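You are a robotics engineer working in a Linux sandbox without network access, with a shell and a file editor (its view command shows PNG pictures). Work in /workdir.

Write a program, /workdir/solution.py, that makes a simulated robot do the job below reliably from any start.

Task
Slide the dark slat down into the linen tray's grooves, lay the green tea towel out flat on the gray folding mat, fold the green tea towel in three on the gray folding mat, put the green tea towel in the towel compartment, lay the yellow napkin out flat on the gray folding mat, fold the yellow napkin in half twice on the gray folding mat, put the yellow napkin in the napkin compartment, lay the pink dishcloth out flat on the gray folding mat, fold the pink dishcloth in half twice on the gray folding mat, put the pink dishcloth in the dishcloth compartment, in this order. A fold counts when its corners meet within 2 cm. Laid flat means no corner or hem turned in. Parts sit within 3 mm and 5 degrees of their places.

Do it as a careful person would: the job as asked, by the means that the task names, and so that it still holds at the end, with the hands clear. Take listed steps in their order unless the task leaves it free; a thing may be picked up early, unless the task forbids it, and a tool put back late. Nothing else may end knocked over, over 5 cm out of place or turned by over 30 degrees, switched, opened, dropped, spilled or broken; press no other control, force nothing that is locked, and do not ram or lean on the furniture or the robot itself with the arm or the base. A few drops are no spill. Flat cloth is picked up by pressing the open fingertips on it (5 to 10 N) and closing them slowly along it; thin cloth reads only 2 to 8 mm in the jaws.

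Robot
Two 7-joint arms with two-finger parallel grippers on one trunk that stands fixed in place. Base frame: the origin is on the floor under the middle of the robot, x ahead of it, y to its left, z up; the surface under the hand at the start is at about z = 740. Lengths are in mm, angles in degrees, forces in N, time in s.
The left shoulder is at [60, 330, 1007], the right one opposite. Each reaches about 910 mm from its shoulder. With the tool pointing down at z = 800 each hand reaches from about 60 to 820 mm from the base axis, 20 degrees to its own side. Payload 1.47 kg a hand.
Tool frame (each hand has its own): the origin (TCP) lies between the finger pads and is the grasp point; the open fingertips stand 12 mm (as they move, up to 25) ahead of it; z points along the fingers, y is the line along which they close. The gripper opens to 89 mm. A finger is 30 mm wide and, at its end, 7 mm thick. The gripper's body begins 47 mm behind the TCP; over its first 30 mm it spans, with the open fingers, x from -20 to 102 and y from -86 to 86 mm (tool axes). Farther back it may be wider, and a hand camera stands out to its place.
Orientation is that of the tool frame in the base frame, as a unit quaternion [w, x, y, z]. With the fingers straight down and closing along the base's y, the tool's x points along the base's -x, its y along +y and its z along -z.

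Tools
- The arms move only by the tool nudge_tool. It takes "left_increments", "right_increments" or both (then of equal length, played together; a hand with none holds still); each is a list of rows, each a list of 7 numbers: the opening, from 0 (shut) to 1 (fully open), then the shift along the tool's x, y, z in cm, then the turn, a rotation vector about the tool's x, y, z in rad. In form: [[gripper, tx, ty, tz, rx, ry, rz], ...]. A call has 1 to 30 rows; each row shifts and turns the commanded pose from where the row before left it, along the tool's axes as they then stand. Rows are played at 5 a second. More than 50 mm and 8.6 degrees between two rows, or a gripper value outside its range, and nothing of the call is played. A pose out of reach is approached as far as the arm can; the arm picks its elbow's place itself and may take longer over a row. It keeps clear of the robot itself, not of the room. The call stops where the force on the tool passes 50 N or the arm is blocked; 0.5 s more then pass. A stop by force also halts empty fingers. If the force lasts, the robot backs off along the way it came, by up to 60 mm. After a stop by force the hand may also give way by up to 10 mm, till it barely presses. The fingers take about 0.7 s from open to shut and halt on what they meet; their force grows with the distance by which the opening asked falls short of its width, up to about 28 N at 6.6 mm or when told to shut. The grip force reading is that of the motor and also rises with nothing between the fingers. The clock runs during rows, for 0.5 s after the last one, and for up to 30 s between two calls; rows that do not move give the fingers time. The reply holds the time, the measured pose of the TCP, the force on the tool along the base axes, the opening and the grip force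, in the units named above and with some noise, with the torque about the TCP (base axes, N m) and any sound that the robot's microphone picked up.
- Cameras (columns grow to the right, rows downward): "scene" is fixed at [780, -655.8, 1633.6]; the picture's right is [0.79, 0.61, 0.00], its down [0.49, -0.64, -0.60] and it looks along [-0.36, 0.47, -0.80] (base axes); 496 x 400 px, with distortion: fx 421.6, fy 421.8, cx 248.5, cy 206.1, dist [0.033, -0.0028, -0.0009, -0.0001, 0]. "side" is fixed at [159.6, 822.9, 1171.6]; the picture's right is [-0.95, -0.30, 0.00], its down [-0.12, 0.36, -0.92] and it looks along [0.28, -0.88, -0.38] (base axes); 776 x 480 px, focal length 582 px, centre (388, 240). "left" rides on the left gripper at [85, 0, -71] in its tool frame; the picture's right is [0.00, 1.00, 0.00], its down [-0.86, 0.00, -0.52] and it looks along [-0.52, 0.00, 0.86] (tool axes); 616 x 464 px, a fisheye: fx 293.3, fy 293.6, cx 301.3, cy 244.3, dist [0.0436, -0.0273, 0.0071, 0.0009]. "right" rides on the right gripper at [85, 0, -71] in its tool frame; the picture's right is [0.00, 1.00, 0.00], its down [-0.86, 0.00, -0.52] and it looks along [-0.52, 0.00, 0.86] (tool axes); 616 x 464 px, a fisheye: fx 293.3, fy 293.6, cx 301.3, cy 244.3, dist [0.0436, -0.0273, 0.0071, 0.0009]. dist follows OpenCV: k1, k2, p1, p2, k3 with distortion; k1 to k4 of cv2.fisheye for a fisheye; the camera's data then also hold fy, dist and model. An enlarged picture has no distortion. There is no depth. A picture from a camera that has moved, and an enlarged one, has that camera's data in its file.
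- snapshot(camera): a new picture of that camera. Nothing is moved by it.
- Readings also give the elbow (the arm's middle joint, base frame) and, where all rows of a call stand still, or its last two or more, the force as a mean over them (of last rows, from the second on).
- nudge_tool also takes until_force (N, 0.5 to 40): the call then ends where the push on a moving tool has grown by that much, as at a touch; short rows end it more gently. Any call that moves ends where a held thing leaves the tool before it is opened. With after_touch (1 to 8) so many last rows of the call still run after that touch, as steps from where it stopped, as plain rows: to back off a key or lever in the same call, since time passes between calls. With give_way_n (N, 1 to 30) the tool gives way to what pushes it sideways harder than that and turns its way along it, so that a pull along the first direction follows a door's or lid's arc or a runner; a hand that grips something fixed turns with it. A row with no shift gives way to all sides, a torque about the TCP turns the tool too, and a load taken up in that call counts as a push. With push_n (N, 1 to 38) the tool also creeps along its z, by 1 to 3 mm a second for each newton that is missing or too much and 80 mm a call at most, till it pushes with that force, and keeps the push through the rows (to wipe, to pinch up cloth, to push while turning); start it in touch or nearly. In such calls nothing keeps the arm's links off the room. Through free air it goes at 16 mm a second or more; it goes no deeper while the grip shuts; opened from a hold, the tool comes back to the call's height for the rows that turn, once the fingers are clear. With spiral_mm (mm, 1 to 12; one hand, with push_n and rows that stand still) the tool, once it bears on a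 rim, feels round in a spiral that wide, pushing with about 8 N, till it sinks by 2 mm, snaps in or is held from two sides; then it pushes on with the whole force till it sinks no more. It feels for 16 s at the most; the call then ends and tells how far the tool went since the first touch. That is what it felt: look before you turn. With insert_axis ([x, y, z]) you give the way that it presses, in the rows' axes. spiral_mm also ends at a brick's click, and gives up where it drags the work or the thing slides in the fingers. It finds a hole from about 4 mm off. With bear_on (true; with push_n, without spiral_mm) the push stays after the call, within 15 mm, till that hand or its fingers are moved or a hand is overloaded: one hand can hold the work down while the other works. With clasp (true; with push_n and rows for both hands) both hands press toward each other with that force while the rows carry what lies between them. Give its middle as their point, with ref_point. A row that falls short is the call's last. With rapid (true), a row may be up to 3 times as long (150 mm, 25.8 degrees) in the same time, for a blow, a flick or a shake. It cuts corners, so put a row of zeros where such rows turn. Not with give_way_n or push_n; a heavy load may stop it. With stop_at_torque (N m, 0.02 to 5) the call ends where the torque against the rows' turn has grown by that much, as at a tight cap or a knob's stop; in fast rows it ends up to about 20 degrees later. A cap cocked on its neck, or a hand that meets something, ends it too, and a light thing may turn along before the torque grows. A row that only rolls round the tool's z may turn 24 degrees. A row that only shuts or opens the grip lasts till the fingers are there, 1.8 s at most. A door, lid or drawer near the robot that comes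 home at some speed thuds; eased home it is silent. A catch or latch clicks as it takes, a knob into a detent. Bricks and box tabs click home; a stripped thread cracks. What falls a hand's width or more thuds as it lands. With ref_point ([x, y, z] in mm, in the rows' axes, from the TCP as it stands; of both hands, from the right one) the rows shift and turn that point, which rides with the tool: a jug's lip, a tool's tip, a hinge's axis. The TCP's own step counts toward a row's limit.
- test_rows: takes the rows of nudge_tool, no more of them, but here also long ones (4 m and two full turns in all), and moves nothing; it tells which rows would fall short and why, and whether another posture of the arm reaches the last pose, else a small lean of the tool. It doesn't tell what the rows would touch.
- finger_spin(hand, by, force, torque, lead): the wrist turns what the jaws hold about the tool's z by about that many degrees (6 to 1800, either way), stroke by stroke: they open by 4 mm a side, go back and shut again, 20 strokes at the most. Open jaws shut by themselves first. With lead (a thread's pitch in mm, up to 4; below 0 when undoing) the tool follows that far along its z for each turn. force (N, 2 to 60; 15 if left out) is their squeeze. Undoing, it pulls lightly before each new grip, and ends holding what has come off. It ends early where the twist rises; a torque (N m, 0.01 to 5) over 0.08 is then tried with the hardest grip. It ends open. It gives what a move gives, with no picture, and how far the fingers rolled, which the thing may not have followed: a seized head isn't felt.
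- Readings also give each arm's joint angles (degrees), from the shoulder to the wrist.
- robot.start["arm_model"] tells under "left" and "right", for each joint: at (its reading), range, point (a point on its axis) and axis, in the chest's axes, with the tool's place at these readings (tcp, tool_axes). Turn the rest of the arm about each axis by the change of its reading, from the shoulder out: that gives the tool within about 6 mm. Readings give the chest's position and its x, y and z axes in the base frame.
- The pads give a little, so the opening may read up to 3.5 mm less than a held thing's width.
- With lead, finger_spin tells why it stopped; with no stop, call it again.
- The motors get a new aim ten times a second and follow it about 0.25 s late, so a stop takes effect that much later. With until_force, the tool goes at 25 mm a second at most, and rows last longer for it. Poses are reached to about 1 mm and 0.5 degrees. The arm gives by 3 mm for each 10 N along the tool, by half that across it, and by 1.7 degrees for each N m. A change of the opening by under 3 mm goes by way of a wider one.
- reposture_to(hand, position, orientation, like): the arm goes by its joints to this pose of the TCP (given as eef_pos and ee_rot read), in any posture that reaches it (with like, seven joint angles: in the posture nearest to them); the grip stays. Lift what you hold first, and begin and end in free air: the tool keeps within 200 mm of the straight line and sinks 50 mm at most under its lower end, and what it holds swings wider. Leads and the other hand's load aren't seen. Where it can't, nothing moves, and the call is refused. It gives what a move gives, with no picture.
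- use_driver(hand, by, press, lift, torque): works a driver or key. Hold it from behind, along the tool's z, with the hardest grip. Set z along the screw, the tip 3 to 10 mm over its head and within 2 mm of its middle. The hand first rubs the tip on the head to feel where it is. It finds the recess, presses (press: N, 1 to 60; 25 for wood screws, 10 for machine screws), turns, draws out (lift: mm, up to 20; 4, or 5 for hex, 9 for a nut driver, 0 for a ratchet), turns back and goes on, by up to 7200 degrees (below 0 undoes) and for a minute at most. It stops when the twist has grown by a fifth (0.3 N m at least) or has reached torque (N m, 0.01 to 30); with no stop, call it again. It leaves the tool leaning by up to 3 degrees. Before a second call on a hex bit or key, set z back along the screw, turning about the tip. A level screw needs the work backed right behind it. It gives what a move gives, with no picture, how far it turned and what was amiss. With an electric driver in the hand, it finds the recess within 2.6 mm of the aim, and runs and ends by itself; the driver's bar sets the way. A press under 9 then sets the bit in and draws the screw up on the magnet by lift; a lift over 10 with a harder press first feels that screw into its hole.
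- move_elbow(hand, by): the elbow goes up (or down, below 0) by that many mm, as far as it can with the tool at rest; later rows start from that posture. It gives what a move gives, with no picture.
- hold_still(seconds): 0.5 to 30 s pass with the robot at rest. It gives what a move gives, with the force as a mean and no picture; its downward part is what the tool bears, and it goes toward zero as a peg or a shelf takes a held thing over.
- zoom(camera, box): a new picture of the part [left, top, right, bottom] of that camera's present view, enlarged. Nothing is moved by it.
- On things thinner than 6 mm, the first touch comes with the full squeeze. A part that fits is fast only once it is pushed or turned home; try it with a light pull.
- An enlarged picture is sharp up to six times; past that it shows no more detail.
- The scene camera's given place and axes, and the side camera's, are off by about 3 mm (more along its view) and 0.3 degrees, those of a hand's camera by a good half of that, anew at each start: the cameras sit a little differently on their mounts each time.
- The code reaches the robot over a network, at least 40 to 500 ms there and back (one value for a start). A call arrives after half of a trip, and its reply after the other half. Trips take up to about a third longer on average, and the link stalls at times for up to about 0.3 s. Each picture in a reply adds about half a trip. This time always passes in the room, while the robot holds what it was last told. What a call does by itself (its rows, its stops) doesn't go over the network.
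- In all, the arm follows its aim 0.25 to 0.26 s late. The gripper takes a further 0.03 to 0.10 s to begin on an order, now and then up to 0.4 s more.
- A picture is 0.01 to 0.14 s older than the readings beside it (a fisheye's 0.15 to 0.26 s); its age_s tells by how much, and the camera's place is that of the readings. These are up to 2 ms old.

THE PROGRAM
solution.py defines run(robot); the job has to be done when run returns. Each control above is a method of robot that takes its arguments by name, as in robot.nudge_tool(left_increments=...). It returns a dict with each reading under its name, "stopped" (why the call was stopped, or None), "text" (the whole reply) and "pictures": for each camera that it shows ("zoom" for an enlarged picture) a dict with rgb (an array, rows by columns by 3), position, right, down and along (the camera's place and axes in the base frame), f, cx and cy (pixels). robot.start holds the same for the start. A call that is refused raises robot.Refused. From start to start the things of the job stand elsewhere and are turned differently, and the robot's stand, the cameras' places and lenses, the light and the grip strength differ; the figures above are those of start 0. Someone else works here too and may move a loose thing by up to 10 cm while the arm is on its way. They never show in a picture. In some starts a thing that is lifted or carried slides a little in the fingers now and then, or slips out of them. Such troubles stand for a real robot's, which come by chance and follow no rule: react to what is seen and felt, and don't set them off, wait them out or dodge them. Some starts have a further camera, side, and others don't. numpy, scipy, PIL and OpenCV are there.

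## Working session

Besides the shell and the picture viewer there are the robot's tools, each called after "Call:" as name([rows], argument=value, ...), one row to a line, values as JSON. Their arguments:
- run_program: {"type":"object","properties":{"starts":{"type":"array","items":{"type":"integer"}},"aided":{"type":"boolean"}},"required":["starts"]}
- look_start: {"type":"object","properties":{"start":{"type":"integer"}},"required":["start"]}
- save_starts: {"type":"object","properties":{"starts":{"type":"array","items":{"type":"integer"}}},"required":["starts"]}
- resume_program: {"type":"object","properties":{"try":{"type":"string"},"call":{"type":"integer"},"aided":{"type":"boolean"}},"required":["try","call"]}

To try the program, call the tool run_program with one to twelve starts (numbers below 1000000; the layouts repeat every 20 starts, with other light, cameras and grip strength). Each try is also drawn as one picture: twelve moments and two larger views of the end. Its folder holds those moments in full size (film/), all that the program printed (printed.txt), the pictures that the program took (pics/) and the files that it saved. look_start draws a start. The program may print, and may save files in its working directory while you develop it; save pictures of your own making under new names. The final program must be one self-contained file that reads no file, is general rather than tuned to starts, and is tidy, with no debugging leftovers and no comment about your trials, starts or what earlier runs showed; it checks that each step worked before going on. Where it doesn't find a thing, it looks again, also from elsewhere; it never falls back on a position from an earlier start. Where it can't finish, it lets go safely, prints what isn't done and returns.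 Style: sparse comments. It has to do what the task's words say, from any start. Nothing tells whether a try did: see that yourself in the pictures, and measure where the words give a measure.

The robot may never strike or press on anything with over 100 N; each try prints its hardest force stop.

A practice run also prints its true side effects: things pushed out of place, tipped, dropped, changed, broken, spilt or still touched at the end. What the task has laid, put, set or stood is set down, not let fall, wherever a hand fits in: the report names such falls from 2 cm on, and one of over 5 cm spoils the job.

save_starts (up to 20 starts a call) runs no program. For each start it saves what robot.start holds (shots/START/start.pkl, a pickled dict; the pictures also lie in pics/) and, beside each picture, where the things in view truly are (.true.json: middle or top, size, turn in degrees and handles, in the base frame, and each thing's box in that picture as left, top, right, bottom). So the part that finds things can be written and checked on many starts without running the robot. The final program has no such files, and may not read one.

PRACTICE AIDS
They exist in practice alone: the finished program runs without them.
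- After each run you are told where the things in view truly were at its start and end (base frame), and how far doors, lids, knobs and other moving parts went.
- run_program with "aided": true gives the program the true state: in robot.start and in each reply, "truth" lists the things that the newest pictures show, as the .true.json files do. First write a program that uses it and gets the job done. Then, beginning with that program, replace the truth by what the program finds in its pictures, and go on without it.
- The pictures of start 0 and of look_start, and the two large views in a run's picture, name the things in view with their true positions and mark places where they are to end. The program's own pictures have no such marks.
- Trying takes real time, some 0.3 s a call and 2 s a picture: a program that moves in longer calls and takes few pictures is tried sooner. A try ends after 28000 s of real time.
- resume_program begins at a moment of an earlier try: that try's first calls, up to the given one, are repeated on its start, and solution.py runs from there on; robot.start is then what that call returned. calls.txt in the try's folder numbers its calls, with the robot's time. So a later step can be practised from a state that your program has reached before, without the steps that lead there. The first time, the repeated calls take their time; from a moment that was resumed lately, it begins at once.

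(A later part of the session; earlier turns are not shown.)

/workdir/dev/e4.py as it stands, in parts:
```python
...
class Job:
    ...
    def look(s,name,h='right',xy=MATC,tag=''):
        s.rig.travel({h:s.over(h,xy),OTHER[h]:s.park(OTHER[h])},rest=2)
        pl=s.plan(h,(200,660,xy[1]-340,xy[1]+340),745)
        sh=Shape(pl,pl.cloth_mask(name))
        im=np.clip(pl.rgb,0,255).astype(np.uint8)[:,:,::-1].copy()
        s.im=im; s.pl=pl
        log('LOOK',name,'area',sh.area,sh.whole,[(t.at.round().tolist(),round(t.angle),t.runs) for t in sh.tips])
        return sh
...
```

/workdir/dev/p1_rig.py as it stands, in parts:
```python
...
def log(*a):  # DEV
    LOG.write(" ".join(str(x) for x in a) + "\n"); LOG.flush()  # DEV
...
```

```bash
cd /workdir; cat > dev/ex.py <<'E'
import sys,glob,re
run=sys.argv[1]; which=sys.argv[2]
for d in sorted(glob.glob(f'/workdir/runs/{run}_start*')):
    s=d.split('start')[-1]
    L=open(d+'/log.txt').read().split('\n')
    prev=None; look=None; ex=[]; nsave=0; lastsave=''
    for l in L:
        if l.startswith('LOOK'): look=l
        if l.startswith('EXCESS'): ex.append(l)
        if l.startswith('SAVE'): nsave=int(l.split()[1])+1
        if l.startswith('STATE'):
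            p=l.split()
            if prev and prev[2]!='None' and prev[1]==p[1] and p[1][0] in which and (len(sys.argv)<4 or prev[2] in sys.argv[3]):
                print(s,'#%d'%nsave,p[1][0],prev[2],'->',p[2],p[3],'|',re.sub(r'\s+',' ',ex[0][7:]) if ex else '', '|', re.sub(r'\s+',' ',look.split('misfit')[1]), '| before', re.sub(r'\s+',' ',prevlook.split('True')[-1]))
            prev=p; prevlook=look; ex=[]
E
python3 dev/ex.py 045 g
```

```text
53 #25 g 0 -> None 797 | 1 [11.8 10.8 12.6 21.4] seams 489.0 457.0 slack 0 |  12.6 [10. 4. 13. 1.] [398. 82.] yaw 2 | before  [410. 259. 406. 267.] misfit 9.0 [3. 5. 9. 4.] [403. -45.] yaw 1
53 #42 g 0 -> None 1300 | 1 [21.9 8.5 4.3 7.5] seams 430.0 410.0 slack 1 |  10.5 [ 3. 10. 8. 1.] [399. 97.] yaw -1 | before  [406. 265. 409. 260.] misfit 10.6 [ 6. 8. 3. 11.] [403. -37.] yaw 1
53 #64 g 0 -> None 1929 | 1 [10.9 10.4 16.9 17.8] seams 516.0 458.0 slack 2 |  7.1 [7. 4. 7. 2.] [404. 95.] yaw 1 | before  [405. 261. 411. 265.] misfit 7.9 [8. 4. 2. 1.] [408. -33.] yaw 1
53 #74 g 0 -> None 2213 | 1 [11.1 0.9 15.1 -5.4] seams 488.0 435.0 slack 3 |  8.0 [5. 8. 3. 0.] [400. 90.] yaw -4 | before  [404. 265. 407. 264.] misfit 7.0 [1. 4. 6. 6.] [406. -48.] yaw 1
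54 #5 g 0 -> 1 196 | 1 [4.3 2.9 3.1 4.5] seams 479.0 417.0 slack 0 |  4.3 [3. 4. 0. 3.] [413. 97.] yaw -2 | before  [270. 414. 262. 416.] misfit 8.3 [6. 1. 8. 5.] [414. -42.] yaw -1
54 #6 g 1 -> 2 226 | 2 [-6.4 1.3 -4.1 9.9] seams 326.0 319.0 slack 0 |  8.9 [2. 1. 2. 7.] [ 645. -318.] yaw -4 | before  [270. 141. 269. 143.] misfit 4.3 [3. 4. 0. 3.] [413. 97.] yaw -2
55 #9 g 0 -> 1 281 | 1 [6.5 4.1 5. 6.4] seams 107.0 102.0 slack 0 |  6.7 [2. 7. 7. 5.] [412. 116.] yaw -0 | before  [270. 414. 267. 415.] misfit 3.7 [3. 3. 3. 2.] [408. -27.] yaw 0
55 #10 g 1 -> 2 308 | 2 [ 5.1 2.3 -4.7 -8.8] seams 757.0 681.0 slack 0 |  9.1 [3. 0. 2. 2.] [ 647. -304.] yaw -5 | before  [145. 275. 143. 273.] misfit 6.7 [2. 7. 7. 5.] [412. 116.] yaw -0
56 #5 g 0 -> 1 192 | 1 [ 3.8 7.1 0.2 10. ] seams 277.0 261.0 slack 0 |  8.9 [8. 9. 3. 5.] [410. 87.] yaw 4 | before  [413. 268. 413. 266.] misfit 7.6 [8. 6. 1. 1.] [408. -46.] yaw -0
56 #6 g 1 -> None 217 | 2 [ 22.7 0.2 -27.3 17.8] seams 813.0 628.0 slack 0 |  18.9 [19. 2. 3. 7.] [ 645. -320.] yaw 7 | before  [148. 271. 138. 274.] misfit 8.9 [8. 9. 3. 5.] [410. 87.] yaw 4
56 #18 g 0 -> 1 519 | 1 [8.9 6.1 0.1 4.4] seams 299.0 264.0 slack 0 |  8.5 [2. 9. 3. 3.] [404. 93.] yaw 2 | before  [407. 260. 409. 269.] misfit 8.0 [8. 5. 3. 1.] [409. -49.] yaw 2
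56 #19 g 1 -> None 545 | 2 [ 9.4 -12.3 21.1 11.3] seams 744.0 579.0 slack 1 |  25.6 [ 4. 26. 13. 9.] [ 648. -322.] yaw -6 | before  [140. 273. 136. 271.] misfit 8.5 [2. 9. 3. 3.] [404. 93.] yaw 2
58 #22 g 0 -> None 684 | 1 [10.8 5.5 17.9 22.6] seams 409.0 386.0 slack 0 |  10.1 [10. 4. 6. 7.] [387. 100.] yaw 1 | before  [410. 264. 406. 263.] misfit 8.2 [3. 2. 8. 6.] [395. -28.] yaw 3
58 #39 g 0 -> None 1148 | 1 [24.6 13.1 11.4 10.2] seams 300.0 292.0 slack 1 |  14.6 [11. 10. 15. 1.] [408. 75.] yaw -2 | before  [416. 260. 406. 266.] misfit 6.1 [4. 6. 3. 1.] [418. -57.] yaw 2
58 #47 g 0 -> None 1345 | 1 [20.1 4.6 20.6 2.5] seams 300.0 279.0 slack 2 |  14.4 [ 3. 10. 14. 2.] [404. 99.] yaw -6 | before  [261. 411. 268. 406.] misfit 5.1 [1. 4. 4. 1.] [406. -32.] yaw -1
58 #58 g 0 -> 1 1634 | 1 [11. 1.7 10.5 -4.6] seams 257.0 244.0 slack 3 |  9.6 [10. 3. 3. 1.] [404. 107.] yaw -6 | before  [410. 268. 413. 267.] misfit 7.9 [5. 8. 5. 2.] [406. -45.] yaw 0
58 #59 g 1 -> 2 1666 | 2 [10.1 0.3 -1.7 -3.8] seams 535.0 502.0 slack 0 |  9.8 [10. 3. 4. 3.] [ 659. -319.] yaw 0 | before  [278. 148. 269. 133.] misfit 9.6 [10. 3. 3. 1.] [404. 107.] yaw -6
59 #5 g 0 -> 1 193 | 1 [14. 3.7 -0.9 -1.9] seams 282.0 281.0 slack 0 |  5.4 [5. 4. 5. 1.] [412. 99.] yaw -1 | before  [411. 260. 417. 266.] misfit 7.5 [8. 4. 4. 1.] [409. -45.] yaw 1
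59 #6 g 1 -> None 221 | 2 [111.6 -69.1 11. 29. ] seams 694.0 605.0 slack 0 |  33.9 [ 3. 22. 17. 4.] [ 630. -323.] yaw -22 | before  [136. 277. 137. 267.] misfit 5.4 [5. 4. 5. 1.] [412. 99.] yaw -1
59 #26 g 0 -> None 660 | 1 [ 3.9 5.6 14.1 13.3] seams 370.0 311.0 slack 0 |  10.0 [ 7. 6. 10. 3.] [406. 87.] yaw 1 | before  [408. 266. 416. 270.] misfit 9.6 [ 6. 7. 10. 1.] [407. -43.] yaw 2
60 #6 g 0 -> 1 202 | 1 [5.8 8.7 6.1 7.4] seams 188.0 159.0 slack 0 |  4.7 [4. 5. 1. 2.] [408. 98.] yaw -0 | before  [268. 415. 268. 414.] misfit 6.3 [5. 1. 3. 6.] [407. -44.] yaw -0
60 #7 g 1 -> 2 227 | 2 [-0.2 -4.1 2.5 2.9] seams 197.0 195.0 slack 0 |  9.0 [6. 9. 1. 5.] [ 647. -319.] yaw -4 | before  [274. 144. 277. 146.] misfit 4.7 [4. 5. 1. 2.] [408. 98.] yaw -0
61 #8 g 0 -> None 297 | 1 [25.7 12.6 5. 9. ] seams 403.0 393.0 slack 0 |  13.6 [12. 12. 14. 2.] [391. 92.] yaw -2 | before  [416. 261. 409. 268.] misfit 7.7 [2. 8. 5. 7.] [402. -41.] yaw 0
61 #21 g 0 -> None 636 | 1 [ 6.4 3.5 13.7 20.5] seams 482.0 443.0 slack 1 |  9.9 [10. 5. 3. 9.] [401. 97.] yaw 1 | before  [415. 270. 416. 267.] misfit 9.2 [3. 9. 8. 4.] [405. -33.] yaw -0
61 #26 g 0 -> None 754 | 1 [ 6.8 7.8 14.9 19.8] seams 458.0 443.0 slack 2 |  8.5 [6. 8. 8. 5.] [406. 119.] yaw 10 | before  [269. 413. 265. 413.] misfit 9.1 [7. 9. 8. 2.] [404. -32.] yaw 1
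61 #50 g 0 -> 1 1362 | 1 [ 5. 5.1 10.2 13.6] seams 439.0 397.0 slack 3 |  7.3 [6. 7. 2. 3.] [400. 92.] yaw 1 | before  [413. 268. 420. 270.] misfit 6.4 [1. 6. 5. 6.] [403. -42.] yaw -0
61 #51 g 1 -> None 1387 | 2 [ 24.2 -51.2 1.8 -28.6] seams 294.0 234.0 slack 0 |  15.4 [ 5. 8. 15. 7.] [ 649. -325.] yaw -4 | before  [152. 274. 149. 274.] misfit 7.3 [6. 7. 2. 3.] [400. 92.] yaw 1
62 #5 g 0 -> 1 216 | 1 [11.5 4.6 6.4 2.2] seams 478.0 409.0 slack 0 |  8.1 [2. 8. 1. 2.] [404. 87.] yaw -2 | before  [412. 266. 412. 265.] misfit 7.2 [7. 7. 0. 1.] [406. -50.] yaw 0
62 #6 g 1 -> 2 244 | 2 [ 2.1 -3.4 -2.5 -4.6] seams 325.0 322.0 slack 0 |  5.6 [2. 4. 0. 3.] [ 657. -320.] yaw -1 | before  [277. 144. 270. 139.] misfit 8.1 [2. 8. 1. 2.] [404. 87.] yaw -2
63 #13 g 0 -> 1 367 | 1 [9.4 4. 2.8 6.8] seams 370.0 340.0 slack 0 |  7.5 [4. 7. 1. 1.] [403. 102.] yaw 1 | before  [411. 270. 409. 264.] misfit 9.3 [9. 8. 1. 9.] [402. -36.] yaw 0
63 #14 g 1 -> 2 394 | 2 [ 2.4 -0.1 0.5 4.6] seams 112.0 112.0 slack 0 |  6.8 [4. 7. 5. 5.] [ 644. -323.] yaw -3 | before  [277. 139. 271. 143.] misfit 7.5 [4. 7. 1. 1.] [403. 102.] yaw 1
64 #5 g 0 -> 1 237 | 1 [9.5 1.5 3. 5.3] seams 354.0 339.0 slack 0 |  10.8 [ 2. 11. 4. 3.] [405. 91.] yaw 4 | before  [415. 271. 420. 270.] misfit 9.0 [7. 9. 3. 3.] [407. -44.] yaw 0
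64 #6 g 1 -> None 269 | 2 [28.3 16.5 -4.8 -7.5] seams 1007.0 904.0 slack 0 |  25.6 [26. 13. 1. 7.] [ 648. -314.] yaw 0 | before  [144. 280. 142. 272.] misfit 10.8 [ 2. 11. 4. 3.] [405. 91.] yaw 4
64 #13 g 0 -> None 441 | 1 [14. 5.5 1.1 12.7] seams 399.0 363.0 slack 0 |  12.9 [13. 10. 3. 3.] [403. 97.] yaw 1 | before  [264. 420. 271. 417.] misfit 9.5 [ 3. 8. 10. 2.] [405. -35.] yaw -1
64 #32 g 0 -> 1 885 | 1 [4.1 1.1 6.8 6.8] seams 514.0 435.0 slack 1 |  9.8 [ 1. 3. 10. 0.] [391. 76.] yaw 0 | before  [413. 271. 416. 271.] misfit 6.2 [6. 5. 5. 4.] [399. -49.] yaw 1
64 #33 g 1 -> None 911 | 2 [96.8 5.1 -3.7 2.9] seams 814.0 656.0 slack 1 |  77.9 [ 6. 78. 47. 2.] [ 626. -341.] yaw -28 | before  [145. 275. 145. 272.] misfit 9.8 [ 1. 3. 10. 0.] [391. 76.] yaw 0
64 #39 g 0 -> None 1062 | 1 [ 4.5 1.9 -8.4 18.5] seams 414.0 387.0 slack 1 |  11.2 [11. 9. 1. 1.] [397. 108.] yaw 5 | before  [408. 274. 419. 267.] misfit 8.9 [4. 4. 9. 7.] [407. -30.] yaw -0
64 #47 g 0 -> 1 1244 | 1 [6.2 3.5 8. 7.3] seams 379.0 345.0 slack 2 |  5.6 [6. 3. 1. 1.] [393. 96.] yaw -1 | before  [413. 268. 415. 265.] misfit 5.3 [1. 3. 4. 5.] [398. -30.] yaw 0
64 #48 g 1 -> 2 1271 | 2 [ 7.7 6.6 2.8 -4.1] seams 259.0 258.0 slack 2 |  10.2 [ 3. 2. 5. 10.] [ 657. -312.] yaw -1 | before  [273. 146. 270. 145.] misfit 5.6 [6. 3. 1. 1.] [393. 96.] yaw -1
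```

```bash
cd /workdir; python3 dev/ex.py 045 yp 0
```

```text
54 #14 y 0 -> None 424 | 1 [ -7.7 3.2 10.9 -21.1] seams 49.0 0.0 slack 0 |  8.4 [3. 8. 1. 3.] [411. -8.] yaw -7 | before  [266. 266. 268. 257.] misfit 4.3 [3. 3. 3. 3.] [394. -7.] yaw -3
54 #19 y 0 -> 1 557 | 1 [ 6.1 10.8 7.5 0.5] seams 0.0 0.0 slack 1 |  5.9 [6. 5. 1. 1.] [403. -2.] yaw -2 | before  [257. 262. 259. 262.] misfit 7.4 [5. 7. 3. 3.] [397. -12.] yaw -0
54 #28 y 0 -> None 782 | 1 [18.5 4.5 5.5 -5.1] seams 61.0 61.0 slack 1 |  7.5 [1. 6. 8. 1.] [407. -0.] yaw -4 | before  [258. 262. 263. 255.] misfit 6.9 [1. 2. 7. 4.] [396. -4.] yaw 2
54 #33 y 0 -> None 904 | 1 [ 9.3 1.7 22.3 -15.1] seams 13.0 12.0 slack 2 |  10.1 [ 3. 10. 0. 1.] [407. -11.] yaw -8 | before  [262. 254. 263. 264.] misfit 6.3 [6. 4. 3. 2.] [401. -20.] yaw 3
54 #41 y 0 -> None 1112 | 1 [15.6 2.4 10.4 -3. ] seams 51.0 8.0 slack 3 |  19.1 [19. 15. 2. 4.] [399. -14.] yaw -4 | before  [260. 264. 263. 254.] misfit 8.5 [2. 8. 4. 3.] [400. -1.] yaw -3
54 #49 y 0 -> None 1326 | 1 [16.8 10.5 3.9 4.7] seams 34.0 30.0 slack 4 |  20.0 [ 8. 20. 6. 3.] [410. -2.] yaw -0 | before  [261. 259. 255. 264.] misfit 7.4 [1. 5. 7. 6.] [393. -2.] yaw 1
54 #55 y 0 -> None 1478 | 1 [ 6.7 14. 16.1 6.5] seams 0.0 0.0 slack 4 |  9.4 [2. 9. 6. 3.] [409. -2.] yaw 2 | before  [255. 253. 257. 267.] misfit 7.8 [4. 2. 8. 6.] [396. -14.] yaw 1
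54 #59 y 0 -> 1 1576 | 1 [10.3 9. -0.1 -4.3] seams 0.0 0.0 slack 4 |  15.7 [11. 16. 11. 1.] [410. -4.] yaw -1 | before  [263. 256. 267. 259.] misfit 6.7 [1. 3. 2. 7.] [406. -16.] yaw -1
54 #68 y 0 -> None 1808 | 1 [ 5.3 7.8 15. -1.6] seams 0.0 0.0 slack 4 |  7.2 [5. 7. 4. 1.] [412. 1.] yaw -3 | before  [259. 261. 260. 264.] misfit 5.1 [2. 1. 5. 3.] [400. -11.] yaw 0
54 #76 y 0 -> 1 2017 | 1 [12.1 2.9 1. 1.1] seams 0.0 0.0 slack 4 |  9.5 [ 5. 10. 1. 3.] [411. -2.] yaw -3 | before  [263. 261. 266. 263.] misfit 5.7 [6. 1. 3. 4.] [400. -17.] yaw 1
54 #85 y 0 -> 1 2234 | 1 [ 3.2 8.3 -7. -10.1] seams 0.0 0.0 slack 4 |  7.8 [2. 3. 5. 8.] [411. 1.] yaw 2 | before  [256. 253. 259. 265.] misfit 8.5 [5. 1. 8. 5.] [403. -10.] yaw -4
55 #16 y 0 -> 1 447 | 1 [11.2 -0.1 8.3 -8.4] seams 72.0 40.0 slack 0 |  11.1 [ 3. 11. 4. 4.] [411. -6.] yaw -5 | before  [258. 261. 262. 263.] misfit 4.6 [5. 4. 3. 2.] [399. -8.] yaw 0
55 #24 y 0 -> None 646 | 1 [ 2.6 2.5 12. -16.8] seams 3.0 0.0 slack 0 |  8.8 [3. 9. 0. 3.] [414. -4.] yaw -7 | before  [261. 261. 255. 261.] misfit 9.6 [ 2. 8. 10. 4.] [397. -10.] yaw 1
55 #31 y 0 -> 1 820 | 1 [6.8 3.5 2.7 5. ] seams 0.0 0.0 slack 1 |  3.9 [2. 3. 4. 2.] [411. 2.] yaw 2 | before  [263. 259. 260. 253.] misfit 6.4 [1. 2. 2. 6.] [399. -8.] yaw -4
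55 #41 y 0 -> 1 1058 | 1 [ 0.6 -4.9 -13.8 8.2] seams 162.0 89.0 slack 1 |  8.5 [0. 8. 4. 1.] [416. -1.] yaw 1 | before  [265. 266. 260. 261.] misfit 4.9 [1. 5. 4. 1.] [390. -4.] yaw 1
55 #56 y 0 -> 1 1445 | 1 [ 1. 8.1 1. -1.3] seams 10.0 0.0 slack 1 |  5.2 [2. 2. 2. 4.] [414. 3.] yaw 4 | before  [261. 266. 264. 256.] misfit 9.7 [ 7. 1. 2. 10.] [402. 1.] yaw -1
55 #66 p 0 -> 1 1671 | 1 [ 7.5 6.5 5.4 -9.5] seams 64.0 64.0 slack 0 |  7.7 [5. 7. 4. 1.] [415. 14.] yaw -2 | before  [253. 253. 247. 248.] misfit 7.9 [5. 7. 6. 8.] [401. -0.] yaw 1
55 #85 p 0 -> 1 2116 | 1 [8.2 1. 2.7 3.3] seams 1.0 1.0 slack 0 |  4.6 [4. 5. 3. 1.] [413. 6.] yaw -1 | before  [257. 254. 252. 254.] misfit 4.3 [3. 3. 4. 2.] [387. 1.] yaw 1
55 #99 p 0 -> 1 2432 | 1 [5. 5.2 3.8 5.3] seams 23.0 2.0 slack 0 |  5.7 [6. 1. 3. 4.] [413. 7.] yaw 2 | before  [251. 252. 251. 248.] misfit 5.4 [5. 2. 5. 0.] [399. -10.] yaw 2
58 #64 y 0 -> 1 1787 | 1 [5.9 3.8 2.4 0.2] seams 0.0 0.0 slack 0 |  7.8 [1. 8. 2. 5.] [414. -3.] yaw 2 | before  [260. 262. 264. 263.] misfit 4.9 [2. 2. 5. 4.] [400. -9.] yaw 1
58 #75 y 0 -> 1 2079 | 1 [ 6.2 4.6 -8. -7.7] seams 0.0 0.0 slack 0 |  6.2 [0. 4. 6. 5.] [411. 1.] yaw -0 | before  [261. 264. 258. 259.] misfit 6.0 [6. 2. 2. 2.] [404. -18.] yaw -2
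58 #85 y 0 -> 1 2376 | 1 [ 6.4 0.9 -4.8 -5.2] seams 54.0 0.0 slack 0 |  12.2 [ 2. 5. 12. 4.] [411. -2.] yaw -0 | before  [262. 258. 261. 259.] misfit 4.6 [5. 2. 1. 4.] [401. -4.] yaw -1
60 #25 y 0 -> 1 587 | 1 [ 8.1 2. -0.6 1.6] seams 0.0 0.0 slack 0 |  5.1 [5. 5. 3. 2.] [409. 2.] yaw -0 | before  [261. 264. 263. 267.] misfit 7.7 [8. 2. 4. 1.] [399. -3.] yaw 2
60 #34 y 0 -> None 786 | 1 [ 6. 0.1 0.6 -19.5] seams 128.0 35.0 slack 0 |  8.0 [3. 6. 1. 2.] [409. -9.] yaw -3 | before  [263. 262. 262. 263.] misfit 4.4 [2. 4. 1. 4.] [402. -8.] yaw -0
60 #36 y 0 -> 1 828 | 1 [ 6.1 -0.5 -11.2 -5.5] seams 0.0 0.0 slack 1 |  5.9 [4. 5. 6. 1.] [409. -4.] yaw -1 | before  [258. 262. 264. 262.] misfit 5.3 [4. 5. 2. 1.] [392. -13.] yaw 4
60 #45 y 0 -> None 1023 | 1 [21.2 5. 4.5 5.3] seams 7.0 0.0 slack 1 |  21.9 [ 2. 22. 4. 3.] [409. 1.] yaw -4 | before  [254. 257. 262. 259.] misfit 8.1 [8. 1. 5. 6.] [385. -14.] yaw -0
60 #47 y 0 -> 1 1064 | 1 [10.8 1. 0.3 1.8] seams 0.0 0.0 slack 2 |  11.1 [ 6. 11. 3. 4.] [411. 1.] yaw -2 | before  [264. 262. 258. 266.] misfit 7.4 [7. 5. 2. 7.] [408. -17.] yaw 3
60 #54 y 0 -> None 1219 | 1 [ 3.9 4.8 -8.9 19.2] seams 300.0 274.0 slack 2 |  12.2 [ 8. 6. 8. 12.] [409. -2.] yaw 3 | before  [252. 258. 256. 251.] misfit 7.0 [1. 2. 6. 6.] [397. -2.] yaw 1
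60 #56 y 0 -> 1 1263 | 1 [ 4.1 2.5 -8.6 -14.4] seams 0.0 0.0 slack 3 |  6.6 [2. 3. 3. 1.] [410. -5.] yaw 1 | before  [260. 262. 263. 265.] misfit 6.7 [4. 7. 4. 6.] [401. -10.] yaw 2
60 #63 y 0 -> 1 1403 | 1 [ 11.5 4.7 -3.8 -13.7] seams 0.0 0.0 slack 3 |  4.2 [1. 3. 2. 3.] [408. -3.] yaw -1 | before  [263. 258. 256. 253.] misfit 8.0 [8. 6. 1. 5.] [399. -14.] yaw -5
60 #84 p 0 -> 1 1806 | 1 [ 8.4 1.3 6. -10. ] seams 44.0 0.0 slack 0 |  7.4 [2. 5. 7. 2.] [409. 0.] yaw -2 | before  [251. 252. 256. 254.] misfit 8.2 [8. 3. 4. 3.] [402. -7.] yaw -1
60 #95 p 0 -> None 2048 | 1 [ 7.6 3.1 -10.9 10.3] seams 0.0 0.0 slack 0 |  6.7 [5. 7. 2. 5.] [411. 1.] yaw 0 | before  [256. 258. 250. 244.] misfit 5.3 [3. 5. 5. 4.] [402. -7.] yaw -5
60 #99 p 0 -> 1 2139 | 1 [14.9 -1.5 -0.9 -1.8] seams 70.0 9.0 slack 1 |  11.1 [ 0. 11. 7. 1.] [410. 0.] yaw -4 | before  [252. 256. 258. 249.] misfit 9.6 [ 3. 1. 5. 10.] [403. -7.] yaw -1
60 #109 p 0 -> 1 2363 | 1 [8.6 5.9 3.6 3.5] seams 0.0 0.0 slack 1 |  6.0 [1. 6. 3. 4.] [411. 5.] yaw -1 | before  [252. 254. 255. 257.] misfit 5.0 [5. 2. 3. 4.] [400. -9.] yaw 1
62 #12 y 0 -> None 376 | 1 [ 10. 3.3 -14.5 6.9] seams 0.0 0.0 slack 0 |  8.9 [2. 9. 4. 1.] [407. -9.] yaw 2 | before  [254. 264. 260. 256.] misfit 6.5 [2. 7. 4. 5.] [399. -7.] yaw -1
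62 #34 y 0 -> 1 919 | 1 [ 6.9 2.4 7.8 -5.5] seams 4.0 1.0 slack 1 |  6.8 [7. 4. 4. 5.] [403. 1.] yaw -3 | before  [264. 258. 253. 252.] misfit 7.8 [5. 1. 1. 7.] [401. -6.] yaw -7
62 #52 y 0 -> 1 1378 | 1 [ 10.4 -0.8 -0.6 -10.9] seams 3.0 0.0 slack 1 |  9.6 [ 3. 3. 10. 8.] [407. 0.] yaw -2 | before  [252. 248. 261. 261.] misfit 5.8 [2. 6. 5. 1.] [400. -23.] yaw 6
62 #66 y 0 -> None 1741 | 1 [25.3 3.1 0.3 0.3] seams 23.0 23.0 slack 1 |  21.2 [ 3. 10. 21. 1.] [404. -7.] yaw -5 | before  [253. 250. 254. 255.] misfit 7.3 [2. 7. 1. 1.] [395. -17.] yaw -6
62 #71 y 0 -> 1 1874 | 1 [6. 4.6 1.2 2.7] seams 0.0 0.0 slack 2 |  5.8 [1. 4. 6. 2.] [409. 6.] yaw 1 | before  [262. 261. 258. 257.] misfit 8.9 [9. 5. 1. 4.] [397. -20.] yaw -0
62 #82 y 0 -> 1 2128 | 1 [ 5.6 -3.1 -13.8 -4.4] seams 103.0 74.0 slack 2 |  10.9 [11. 5. 0. 2.] [406. -5.] yaw 1 | before  [258. 259. 259. 258.] misfit 6.9 [3. 4. 6. 7.] [386. 1.] yaw -0
63 #21 y 0 -> None 554 | 1 [ 4. 13. -4.2 19.9] seams 0.0 0.0 slack 0 |  13.0 [13. 8. 5. 2.] [407. -3.] yaw 11 | before  [266. 254. 259. 260.] misfit 6.2 [4. 5. 6. 3.] [396. -7.] yaw -2
63 #31 y 0 -> 1 795 | 1 [ 8.8 0. -5.2 9.2] seams 54.0 28.0 slack 1 |  8.7 [0. 7. 9. 6.] [404. -12.] yaw -0 | before  [257. 263. 259. 262.] misfit 6.7 [7. 4. 3. 3.] [390. -6.] yaw 1
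63 #38 y 0 -> 1 948 | 1 [ 11.5 3.4 -10.2 5.9] seams 0.0 0.0 slack 1 |  5.2 [4. 5. 1. 5.] [402. 1.] yaw -0 | before  [254. 258. 264. 259.] misfit 5.1 [5. 2. 5. 4.] [396. -6.] yaw 2
63 #48 y 0 -> None 1170 | 1 [ 12.2 7.7 -14.1 3.1] seams 391.0 370.0 slack 1 |  9.8 [ 6. 10. 3. 2.] [402. -3.] yaw -1 | before  [260. 263. 256. 255.] misfit 6.0 [3. 6. 3. 0.] [396. -22.] yaw -2
63 #55 y 0 -> 1 1331 | 1 [ 6.1 6.9 7.1 -13. ] seams 13.0 0.0 slack 2 |  6.3 [1. 4. 6. 5.] [404. -0.] yaw 1 | before  [252. 262. 265. 255.] misfit 6.4 [4. 6. 6. 6.] [394. -13.] yaw -3
63 #87 y 0 -> 1 2060 | 1 [ 2.9 -6.6 1.7 0.4] seams 0.0 0.0 slack 2 |  7.5 [6. 7. 1. 1.] [407. -11.] yaw -2 | before  [263. 257. 254. 257.] misfit 9.6 [10. 5. 5. 0.] [391. -21.] yaw -0
63 #97 p 0 -> 1 2270 | 1 [4.7 6.8 4.1 4. ] seams 0.0 0.0 slack 0 |  4.4 [2. 4. 4. 3.] [405. 6.] yaw 0 | before  [254. 253. 253. 253.] misfit 4.7 [4. 4. 5. 2.] [394. -10.] yaw 1
63 #105 p 0 -> 1 2436 | 1 [6.8 6.7 6.5 2.3] seams 0.0 0.0 slack 0 |  6.2 [2. 3. 6. 3.] [401. 3.] yaw 1 | before  [257. 255. 246. 249.] misfit 6.4 [4. 4. 4. 6.] [401. -18.] yaw -3
64 #53 y 0 -> 1 1379 | 1 [ 2.5 2.8 6.3 -7.9] seams 168.0 34.0 slack 0 |  8.1 [8. 5. 0. 4.] [414. 0.] yaw -3 | before  [264. 262. 265. 269.] misfit 9.0 [3. 1. 9. 5.] [401. -6.] yaw 1
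64 #60 y 0 -> None 1543 | 1 [-2.5 8.8 13.1 8.2] seams 163.0 156.0 slack 0 |  10.3 [10. 9. 5. 1.] [418. -10.] yaw 8 | before  [263. 263. 260. 262.] misfit 7.3 [0. 0. 7. 4.] [399. -3.] yaw 2
64 #69 y 0 -> 1 1783 | 1 [ 8.7 1. -0.9 -7.7] seams 140.0 62.0 slack 1 |  7.9 [2. 6. 8. 3.] [418. 1.] yaw 0 | before  [264. 263. 262. 264.] misfit 4.7 [2. 2. 5. 5.] [399. -7.] yaw 0
64 #81 y 0 -> None 2075 | 1 [ 9.9 4.3 -15.3 5.4] seams 17.0 5.0 slack 1 |  13.2 [13. 7. 2. 2.] [416. -7.] yaw 4 | before  [261. 266. 265. 256.] misfit 5.4 [4. 3. 2. 5.] [404. -11.] yaw -4
64 #90 y 0 -> 1 2293 | 1 [ 13.6 5.3 -10.7 -0. ] seams 0.0 0.0 slack 2 |  12.4 [ 0. 12. 9. 1.] [418. -2.] yaw 1 | before  [260. 263. 264. 266.] misfit 5.2 [5. 4. 1. 2.] [397. -12.] yaw 1
```

```bash
cd /workdir; python3 dev/ex.py 045 yp 12; cat dev/mont2.py dev/tops.py dev/crop2.py
```

```text
54 #21 y 1 -> None 599 | 2 [21.2 12.2 0.4 9.7] seams 0.0 0.0 slack 0 |  9.0 [9. 6. 5. 5.] [475. -3.] yaw 3 | before  [266. 138. 271. 130.] misfit 5.9 [6. 5. 1. 1.] [403. -2.] yaw -2
54 #61 y 1 -> None 1614 | 2 [26.8 11.5 1.8 8.9] seams 30.0 0.0 slack 1 |  8.6 [2. 9. 8. 5.] [475. -6.] yaw 0 | before  [272. 131. 270. 126.] misfit 15.7 [11. 16. 11. 1.] [410. -4.] yaw -1
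54 #78 y 1 -> 2 2054 | 2 [2.9 2.9 3.8 3.2] seams 0.0 0.0 slack 2 |  6.3 [3. 6. 2. 3.] [461. -5.] yaw -3 | before  [275. 133. 266. 133.] misfit 9.5 [ 5. 10. 1. 3.] [411. -2.] yaw -3
54 #79 y 2 -> None 2080 | 3 [ 15.3 12.3 11.8 -13.8] seams 54.0 45.0 slack 0 |  20.5 [20. 5. 5. 7.] [638. -52.] yaw 3 | before  [135. 135. 135. 135.] misfit 6.3 [3. 6. 2. 3.] [461. -5.] yaw -3
54 #87 y 1 -> None 2278 | 2 [ 7. 3.2 -2.4 5.5] seams 336.0 289.0 slack 2 |  8.7 [3. 4. 3. 9.] [464. 7.] yaw 0 | before  [119. 261. 122. 267.] misfit 7.8 [2. 3. 5. 8.] [411. 1.] yaw 2
55 #18 y 1 -> None 482 | 2 [ 5.8 16.4 16.5 10.8] seams 223.0 81.0 slack 0 |  7.5 [0. 4. 7. 3.] [462. -9.] yaw -4 | before  [272. 139. 261. 122.] misfit 11.1 [ 3. 11. 4. 4.] [411. -6.] yaw -5
55 #33 y 1 -> 2 854 | 2 [ 1.1 0.9 10.2 5. ] seams 8.0 8.0 slack 1 |  7.5 [3. 2. 7. 2.] [467. 7.] yaw 7 | before  [134. 266. 132. 263.] misfit 3.9 [2. 3. 4. 2.] [411. 2.] yaw 2
55 #34 y 2 -> None 879 | 3 [34.4 75.1 -2.8 28.2] seams 313.0 254.0 slack 0 |  60.9 [61. 26. 15. 11.] [618. -58.] yaw 26 | before  [134. 131. 140. 130.] misfit 7.5 [3. 2. 7. 2.] [467. 7.] yaw 7
55 #43 y 1 -> 2 1096 | 2 [6.9 5.6 7.6 2.7] seams 0.0 0.0 slack 1 |  11.7 [ 1. 3. 12. 6.] [460. -1.] yaw 0 | before  [140. 263. 118. 258.] misfit 8.5 [0. 8. 4. 1.] [416. -1.] yaw 1
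55 #44 y 2 -> None 1122 | 3 [-2.9 -8.2 2. 8.1] seams 9.0 0.0 slack 1 |  17.4 [ 8. 9. 3. 17.] [651. -43.] yaw -0 | before  [134. 138. 139. 137.] misfit 11.7 [ 1. 3. 12. 6.] [460. -1.] yaw 0
55 #58 y 1 -> 2 1489 | 2 [10.3 5. 6. 5.8] seams 0.0 0.0 slack 1 |  11.9 [ 2. 3. 12. 5.] [463. 7.] yaw 4 | before  [130. 263. 132. 270.] misfit 5.2 [2. 2. 2. 4.] [414. 3.] yaw 4
55 #59 y 2 -> 3 1514 | 3 [-7.5 6.4 2. 9.5] seams 0.0 0.0 slack 2 |  14.3 [14. 2. 0. 2.] [648. -46.] yaw 6 | before  [137. 141. 137. 136.] misfit 11.9 [ 2. 3. 12. 5.] [463. 7.] yaw 4
55 #68 p 1 -> None 1708 | 2 [16.1 8.1 0.9 11.7] seams 0.0 0.0 slack 0 |  12.6 [ 5. 5. 13. 3.] [475. 18.] yaw 1 | before  [258. 131. 257. 116.] misfit 7.7 [5. 7. 4. 1.] [415. 14.] yaw -2
55 #87 p 1 -> None 2158 | 2 [42.1 10.5 -4.6 24.1] seams 508.0 406.0 slack 1 |  17.3 [17. 1. 2. 3.] [463. 2.] yaw 8 | before  [263. 130. 255. 130.] misfit 4.6 [4. 5. 3. 1.] [413. 6.] yaw -1
55 #101 p 1 -> None 2467 | 2 [ 9.2 8.4 15.2 4.8] seams 50.0 0.0 slack 2 |  10.4 [ 5. 3. 6. 10.] [461. 11.] yaw 1 | before  [256. 129. 256. 131.] misfit 5.7 [6. 1. 3. 4.] [413. 7.] yaw 2
58 #66 y 1 -> 2 1836 | 2 [ 6.3 1.9 10.3 3.2] seams 0.0 0.0 slack 0 |  11.4 [ 3. 2. 11. 2.] [469. 3.] yaw 8 | before  [131. 268. 133. 266.] misfit 7.8 [1. 8. 2. 5.] [414. -3.] yaw 2
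58 #67 y 2 -> None 1865 | 3 [ 6.1 -1.2 -2.5 17.3] seams 0.0 0.0 slack 0 |  11.9 [12. 4. 1. 3.] [647. -50.] yaw -2 | before  [134. 137. 141. 133.] misfit 11.4 [ 3. 2. 11. 2.] [469. 3.] yaw 8
58 #77 y 1 -> 2 2128 | 2 [ 6. 5.4 -7. -7.8] seams 43.0 8.0 slack 0 |  5.6 [3. 4. 6. 4.] [460. 1.] yaw -0 | before  [123. 267. 122. 265.] misfit 6.2 [0. 4. 6. 5.] [411. 1.] yaw -0
58 #78 y 2 -> None 2156 | 3 [ 1. 7.2 -9.4 -6.8] seams 189.0 116.0 slack 1 |  7.2 [2. 1. 6. 7.] [659. -55.] yaw 1 | before  [122. 136. 123. 136.] misfit 5.6 [3. 4. 6. 4.] [460. 1.] yaw -0
58 #87 y 1 -> 2 2422 | 2 [ 4.6 3. 6.8 -13.1] seams 33.0 0.0 slack 0 |  8.4 [3. 3. 8. 5.] [465. 2.] yaw 6 | before  [125. 267. 125. 261.] misfit 12.2 [ 2. 5. 12. 4.] [411. -2.] yaw -0
58 #88 y 2 -> None 2450 | 3 [ -2.2 -5. -13.4 17.2] seams 117.0 117.0 slack 2 |  8.6 [9. 3. 1. 6.] [655. -63.] yaw 10 | before  [117. 135. 137. 133.] misfit 8.4 [3. 3. 8. 5.] [465. 2.] yaw 6
60 #27 y 1 -> None 622 | 2 [14.3 -3.7 5.1 1. ] seams 94.0 82.0 slack 0 |  11.6 [ 1. 3. 12. 3.] [470. -0.] yaw -4 | before  [272. 131. 266. 133.] misfit 5.1 [5. 5. 3. 2.] [409. 2.] yaw -0
60 #38 y 1 -> None 860 | 2 [ 17.3 9.2 -17.8 -6.4] seams 154.0 94.0 slack 1 |  4.7 [5. 3. 4. 2.] [489. -4.] yaw 2 | before  [125. 268. 120. 261.] misfit 5.9 [4. 5. 6. 1.] [409. -4.] yaw -1
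60 #49 y 1 -> 2 1101 | 2 [2.6 6.1 9.2 4.4] seams 0.0 0.0 slack 2 |  9.2 [1. 3. 9. 2.] [466. -4.] yaw -5 | before  [273. 132. 263. 133.] misfit 11.1 [ 6. 11. 3. 4.] [411. 1.] yaw -2
60 #50 y 2 -> None 1125 | 3 [-10.2 -13.8 3.7 13.6] seams 0.0 0.0 slack 0 |  11.2 [10. 3. 6. 5.] [655. -53.] yaw 1 | before  [134. 140. 137. 136.] misfit 9.2 [1. 3. 9. 2.] [466. -4.] yaw -5
60 #58 y 1 -> None 1300 | 2 [20.1 1.7 3.8 -5.1] seams 238.0 222.0 slack 2 |  21.1 [ 5. 6. 9. 21.] [477. -3.] yaw -5 | before  [117. 267. 123. 265.] misfit 6.6 [2. 3. 3. 1.] [410. -5.] yaw 1
60 #65 y 1 -> 2 1442 | 2 [ 2.9 -5. 4.3 -3.4] seams 3.0 3.0 slack 3 |  6.2 [5. 4. 3. 6.] [461. -4.] yaw -5 | before  [115. 269. 125. 262.] misfit 4.2 [1. 3. 2. 3.] [408. -3.] yaw -1
60 #66 y 2 -> 3 1465 | 3 [-10.5 -9.7 -2.8 2. ] seams 39.0 39.0 slack 1 |  5.0 [3. 4. 1. 0.] [661. -55.] yaw 2 | before  [125. 132. 133. 124.] misfit 6.2 [5. 4. 3. 6.] [461. -4.] yaw -5
60 #86 p 1 -> None 1840 | 2 [13.1 -0.1 3.5 4.8] seams 0.0 0.0 slack 0 |  10.9 [11. 5. 9. 3.] [466. 4.] yaw 1 | before  [117. 262. 133. 255.] misfit 7.4 [2. 5. 7. 2.] [409. 0.] yaw -2
60 #101 p 1 -> 2 2176 | 2 [10.5 4.9 9.5 4.9] seams 0.0 0.0 slack 1 |  5.9 [5. 6. 4. 3.] [455. 1.] yaw -1 | before  [125. 268. 126. 252.] misfit 11.1 [ 0. 11. 7. 1.] [410. 0.] yaw -4
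60 #102 p 2 -> None 2201 | 3 [-6.7 12. -1.6 34.3] seams 62.0 12.0 slack 0 |  17.4 [ 6. 2. 6. 17.] [648. 137.] yaw 5 | before  [132. 137. 136. 132.] misfit 5.9 [5. 6. 4. 3.] [455. 1.] yaw -1
60 #111 p 1 -> 2 2399 | 2 [10.9 2.2 4.7 6.5] seams 0.0 0.0 slack 1 |  5.6 [5. 6. 4. 2.] [460. 4.] yaw 0 | before  [131. 263. 131. 260.] misfit 6.0 [1. 6. 3. 4.] [411. 5.] yaw -1
60 #112 p 2 -> 3 2426 | 3 [-9.4 -1.2 2.3 3.2] seams 11.0 0.0 slack 1 |  5.2 [5. 2. 5. 3.] [666. 133.] yaw 3 | before  [134. 138. 132. 129.] misfit 5.6 [5. 6. 4. 2.] [460. 4.] yaw 0
62 #36 y 1 -> None 957 | 2 [10.6 17.4 5.7 8.9] seams 227.0 151.0 slack 0 |  5.1 [4. 2. 2. 5.] [461. 4.] yaw 2 | before  [123. 264. 136. 259.] misfit 6.8 [7. 4. 4. 5.] [403. 1.] yaw -3
62 #54 y 1 -> None 1417 | 2 [9.9 4.8 1.7 8.9] seams 148.0 111.0 slack 1 |  11.0 [ 6. 5. 3. 11.] [478. 4.] yaw 2 | before  [117. 266. 127. 255.] misfit 9.6 [ 3. 3. 10. 8.] [407. 0.] yaw -2
62 #73 y 1 -> 2 1910 | 2 [3.6 2. 1.5 4.2] seams 0.0 0.0 slack 2 |  6.0 [2. 2. 6. 3.] [464. 11.] yaw 4 | before  [133. 266. 131. 264.] misfit 5.8 [1. 4. 6. 2.] [409. 6.] yaw 1
62 #74 y 2 -> None 1934 | 3 [ 8.2 9.9 2.7 15.9] seams 64.0 53.0 slack 0 |  17.5 [ 7. 17. 6. 2.] [644. -55.] yaw 2 | before  [134. 133. 131. 132.] misfit 6.0 [2. 2. 6. 3.] [464. 11.] yaw 4
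62 #84 y 1 -> 2 2168 | 2 [ 4.8 2.7 4.8 -5.9] seams 0.0 0.0 slack 2 |  6.6 [3. 5. 4. 7.] [463. -1.] yaw -0 | before  [264. 115. 255. 125.] misfit 10.9 [11. 5. 0. 2.] [406. -5.] yaw 1
62 #85 y 2 -> None 2195 | 3 [-2.1 7.3 -1.6 3.1] seams 30.0 16.0 slack 1 |  17.6 [ 4. 8. 6. 18.] [645. -57.] yaw 2 | before  [123. 134. 134. 132.] misfit 6.6 [3. 5. 4. 7.] [463. -1.] yaw -0
63 #33 y 1 -> None 834 | 2 [ 5.4 1.5 16.1 5.3] seams 0.0 0.0 slack 0 |  9.4 [3. 4. 9. 6.] [454. -11.] yaw 2 | before  [139. 269. 125. 260.] misfit 8.7 [0. 7. 9. 6.] [404. -12.] yaw -0
63 #40 y 1 -> None 989 | 2 [13.4 -0.9 6.4 2.8] seams 35.0 2.0 slack 1 |  10.5 [ 4. 11. 2. 3.] [455. -5.] yaw -6 | before  [270. 119. 262. 135.] misfit 5.2 [4. 5. 1. 5.] [402. 1.] yaw -0
63 #57 y 1 -> 2 1367 | 2 [ 8.8 0.9 -3.4 7.8] seams 0.0 0.0 slack 2 |  12.4 [ 4. 2. 12. 1.] [461. 4.] yaw 4 | before  [116. 264. 136. 265.] misfit 6.3 [1. 4. 6. 5.] [404. -0.] yaw 1
63 #58 y 2 -> None 1390 | 3 [18.2 3.8 1.5 4.7] seams 167.0 153.0 slack 0 |  8.4 [6. 7. 3. 8.] [647. -44.] yaw -8 | before  [137. 138. 126. 130.] misfit 12.4 [ 4. 2. 12. 1.] [461. 4.] yaw 4
63 #89 y 1 -> 2 2097 | 2 [5.2 2.8 7.6 4.8] seams 20.0 0.0 slack 2 |  3.3 [3. 3. 3. 2.] [461. -13.] yaw -1 | before  [261. 131. 251. 129.] misfit 7.5 [6. 7. 1. 1.] [407. -11.] yaw -2
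63 #90 y 2 -> 3 2122 | 3 [-8.1 -2.1 3.9 7.7] seams 8.0 0.0 slack 1 |  7.4 [2. 1. 5. 3.] [645. -54.] yaw 0 | before  [134. 136. 132. 134.] misfit 3.3 [3. 3. 3. 2.] [461. -13.] yaw -1
63 #99 p 1 -> 2 2306 | 2 [6.6 3.9 9.3 5.5] seams 0.0 0.0 slack 0 |  9.7 [ 2. 4. 10. 2.] [461. 6.] yaw 3 | before  [131. 258. 131. 260.] misfit 4.4 [2. 4. 4. 3.] [405. 6.] yaw 0
63 #100 p 2 -> None 2331 | 3 [ 2. 0.1 -1.2 10.1] seams 130.0 57.0 slack 0 |  19.5 [ 3. 7. 2. 19.] [641. 133.] yaw -6 | before  [132. 133. 136. 130.] misfit 9.7 [ 2. 4. 10. 2.] [461. 6.] yaw 3
63 #107 p 1 -> 2 2473 | 2 [3.3 4.4 6.6 5.1] seams 0.0 0.0 slack 0 |  4.5 [3. 5. 2. 3.] [454. 2.] yaw -1 | before  [128. 259. 132. 259.] misfit 6.2 [2. 3. 6. 3.] [401. 3.] yaw 1
63 #108 p 2 -> None 2502 | 3 [ 1.9 -6.5 -5.7 10.5] seams 89.0 43.0 slack 1 |  9.1 [9. 8. 0. 5.] [642. 136.] yaw -9 | before  [129. 133. 130. 131.] misfit 4.5 [3. 5. 2. 3.] [454. 2.] yaw -1
64 #55 y 1 -> 2 1417 | 2 [4.5 1.2 5.5 1. ] seams 0.0 0.0 slack 0 |  12.1 [ 7. 4. 12. 4.] [464. 0.] yaw -4 | before  [268. 139. 268. 125.] misfit 8.1 [8. 5. 0. 4.] [414. 0.] yaw -3
64 #56 y 2 -> None 1442 | 3 [ 0.7 16.5 -0.5 20.6] seams 277.0 186.0 slack 0 |  16.1 [ 3. 1. 6. 16.] [648. -48.] yaw 2 | before  [137. 138. 134. 134.] misfit 12.1 [ 7. 4. 12. 4.] [464. 0.] yaw -4
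64 #71 y 1 -> 2 1820 | 2 [9.7 0.6 6.5 5.7] seams 38.0 38.0 slack 0 |  12.0 [ 3. 7. 12. 5.] [465. 1.] yaw 0 | before  [124. 272. 131. 264.] misfit 7.9 [2. 6. 8. 3.] [418. 1.] yaw 0
64 #72 y 2 -> None 1845 | 3 [ 0.2 22.5 1.5 6.6] seams 285.0 200.0 slack 1 |  15.7 [ 8. 0. 2. 16.] [638. -51.] yaw 4 | before  [137. 141. 138. 132.] misfit 12.0 [ 3. 7. 12. 5.] [465. 1.] yaw 0
64 #92 y 1 -> 2 2335 | 2 [ 1.1 4. 4.6 -4.5] seams 0.0 0.0 slack 0 |  14.6 [ 4. 3. 15. 4.] [466. -1.] yaw 4 | before  [132. 277. 121. 269.] misfit 12.4 [ 0. 12. 9. 1.] [418. -2.] yaw 1
64 #93 y 2 -> None 2358 | 3 [ 8.5 20.9 -6.4 2. ] seams 168.0 147.0 slack 2 |  10.2 [10. 7. 4. 7.] [641. -57.] yaw 4 | before  [127. 133. 136. 136.] misfit 14.6 [ 4. 3. 15. 4.] [466. -1.] yaw 4
import sys,cv2,numpy as np,os,re
cols,w=int(sys.argv[1]),int(sys.argv[2]); ims=[]
for f in sys.argv[3:]:
    im=cv2.imread(f).astype(float); im=np.clip(im*(215/np.percentile(im.max(2),92)),0,255).astype(np.uint8)
    s=w/max(im.shape[:2]); im=cv2.resize(im,None,fx=s,fy=s,interpolation=cv2.INTER_AREA if s<1 else cv2.INTER_CUBIC)
    h=int(w*float(os.environ.get('H',1))); c=np.zeros((h,w,3),np.uint8); o=max((im.shape[0]-h)//2,0); im=im[o:o+h]; c[:im.shape[0],:im.shape[1]]=im
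    cv2.putText(c,re.sub(r'.*start','',f)[:-4],(4,16),0,0.55,(0,0,255),2); ims.append(c)
while len(ims)%cols: ims.append(ims[0]*0)
cv2.imwrite('/tmp/o.png',np.vstack([np.hstack(ims[i:i+cols]) for i in range(0,len(ims),cols)]))
import sys,glob,cv2,numpy as np
# usage: tops.py run width starts...
run,w=sys.argv[1],int(sys.argv[2]); rows=[]
for s in sys.argv[3:]:
    fs=sorted(glob.glob(f'/workdir/runs/{run}_start{s}/top*.jpg'))
    ims=[cv2.imread(f) for f in fs]; ims=[cv2.resize(i[10:400],(w,int(w*390/680)),interpolation=cv2.INTER_AREA) for i in ims]
    if ims: cv2.putText(ims[0],s,(5,ims[0].shape[0]-8),0,0.7,(0,0,255),2); rows+=[np.hstack(ims[k:k+1900//w]) for k in range(0,len(ims),1900//w)]
W=max(r.shape[1] for r in rows)
cv2.imwrite('/tmp/o.png',np.vstack([np.pad(r,((0,2),(0,W-r.shape[1]),(0,0))) for r in rows]))
import sys,cv2,numpy as np,re
# crop2.py run cols size half s:k,k ... : crops centred on the cloth
run,cols,size,half=sys.argv[1],int(sys.argv[2]),int(sys.argv[3]),int(sys.argv[4]); ims=[]
for a in sys.argv[5:]:
    s,ks=a.split(':')
    for k in ks.split(','):
        im=cv2.imread(f'/workdir/runs/{run}_start{s}/top{int(k):02d}.jpg')
        f=im.astype(float)+4; sat=(np.abs(np.log(f[...,2]/f[...,1]))+np.abs(np.log(f[...,0]/f[...,1]))>0.35); sat[:60]=0; sat[350:]=0; sat[:,:120]=0; sat[:,590:]=0
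        r,c=[int(np.median(v)) if len(v) else 200 for v in np.nonzero(sat)]
        im=np.pad(im,((300,300),(300,300),(0,0)))[r+300-half:r+300+half,c+300-half:c+300+half]
        im=np.clip(im*(200/np.percentile(im.max(2),92)),0,255).astype(np.uint8)
        im=cv2.resize(im,(size,size),interpolation=cv2.INTER_CUBIC if size>2*half else cv2.INTER_AREA); cv2.putText(im,f'{s} {k}',(5,size-8),0,0.6,(0,255,255),2); ims.append(im)
while len(ims)%cols: ims.append(ims[0]*0)
cv2.imwrite('/tmp/o.png',np.vstack([np.hstack(ims[i:i+cols]) for i in range(0,len(ims),cols)]))
```

```bash
cd /workdir/runs; python3 ../dev/mont2.py 6 320 045_start54/near78_fold.jpg 045_start54/near79_fold.jpg 045_start55/near33_fold.jpg 045_start55/near34_fold.jpg 045_start55/near43_fold.jpg 045_start55/near44_fold.jpg 045_start58/near66_fold.jpg 045_start58/near67_fold.jpg 045_start58/near77_fold.jpg 045_start58/near78_fold.jpg 045_start58/near87_fold.jpg 045_start58/near88_fold.jpg 045_start60/near49_fold.jpg 045_start60/near50_fold.jpg 045_start60/near101_fold.jpg 045_start60/near102_fold.jpg 045_start62/near73_fold.jpg 045_start62/near74_fold.jpg 045_start62/near84_fold.jpg 045_start62/near85_fold.jpg 045_start63/near57_fold.jpg 045_start63/near58_fold.jpg 045_start63/near99_fold.jpg 045_start63/near100_fold.jpg 045_start63/near107_fold.jpg 045_start63/near108_fold.jpg 045_start64/near55_fold.jpg 045_start64/near56_fold.jpg 045_start64/near71_fold.jpg 045_start64/near72_fold.jpg
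```

```text
(no output)
```

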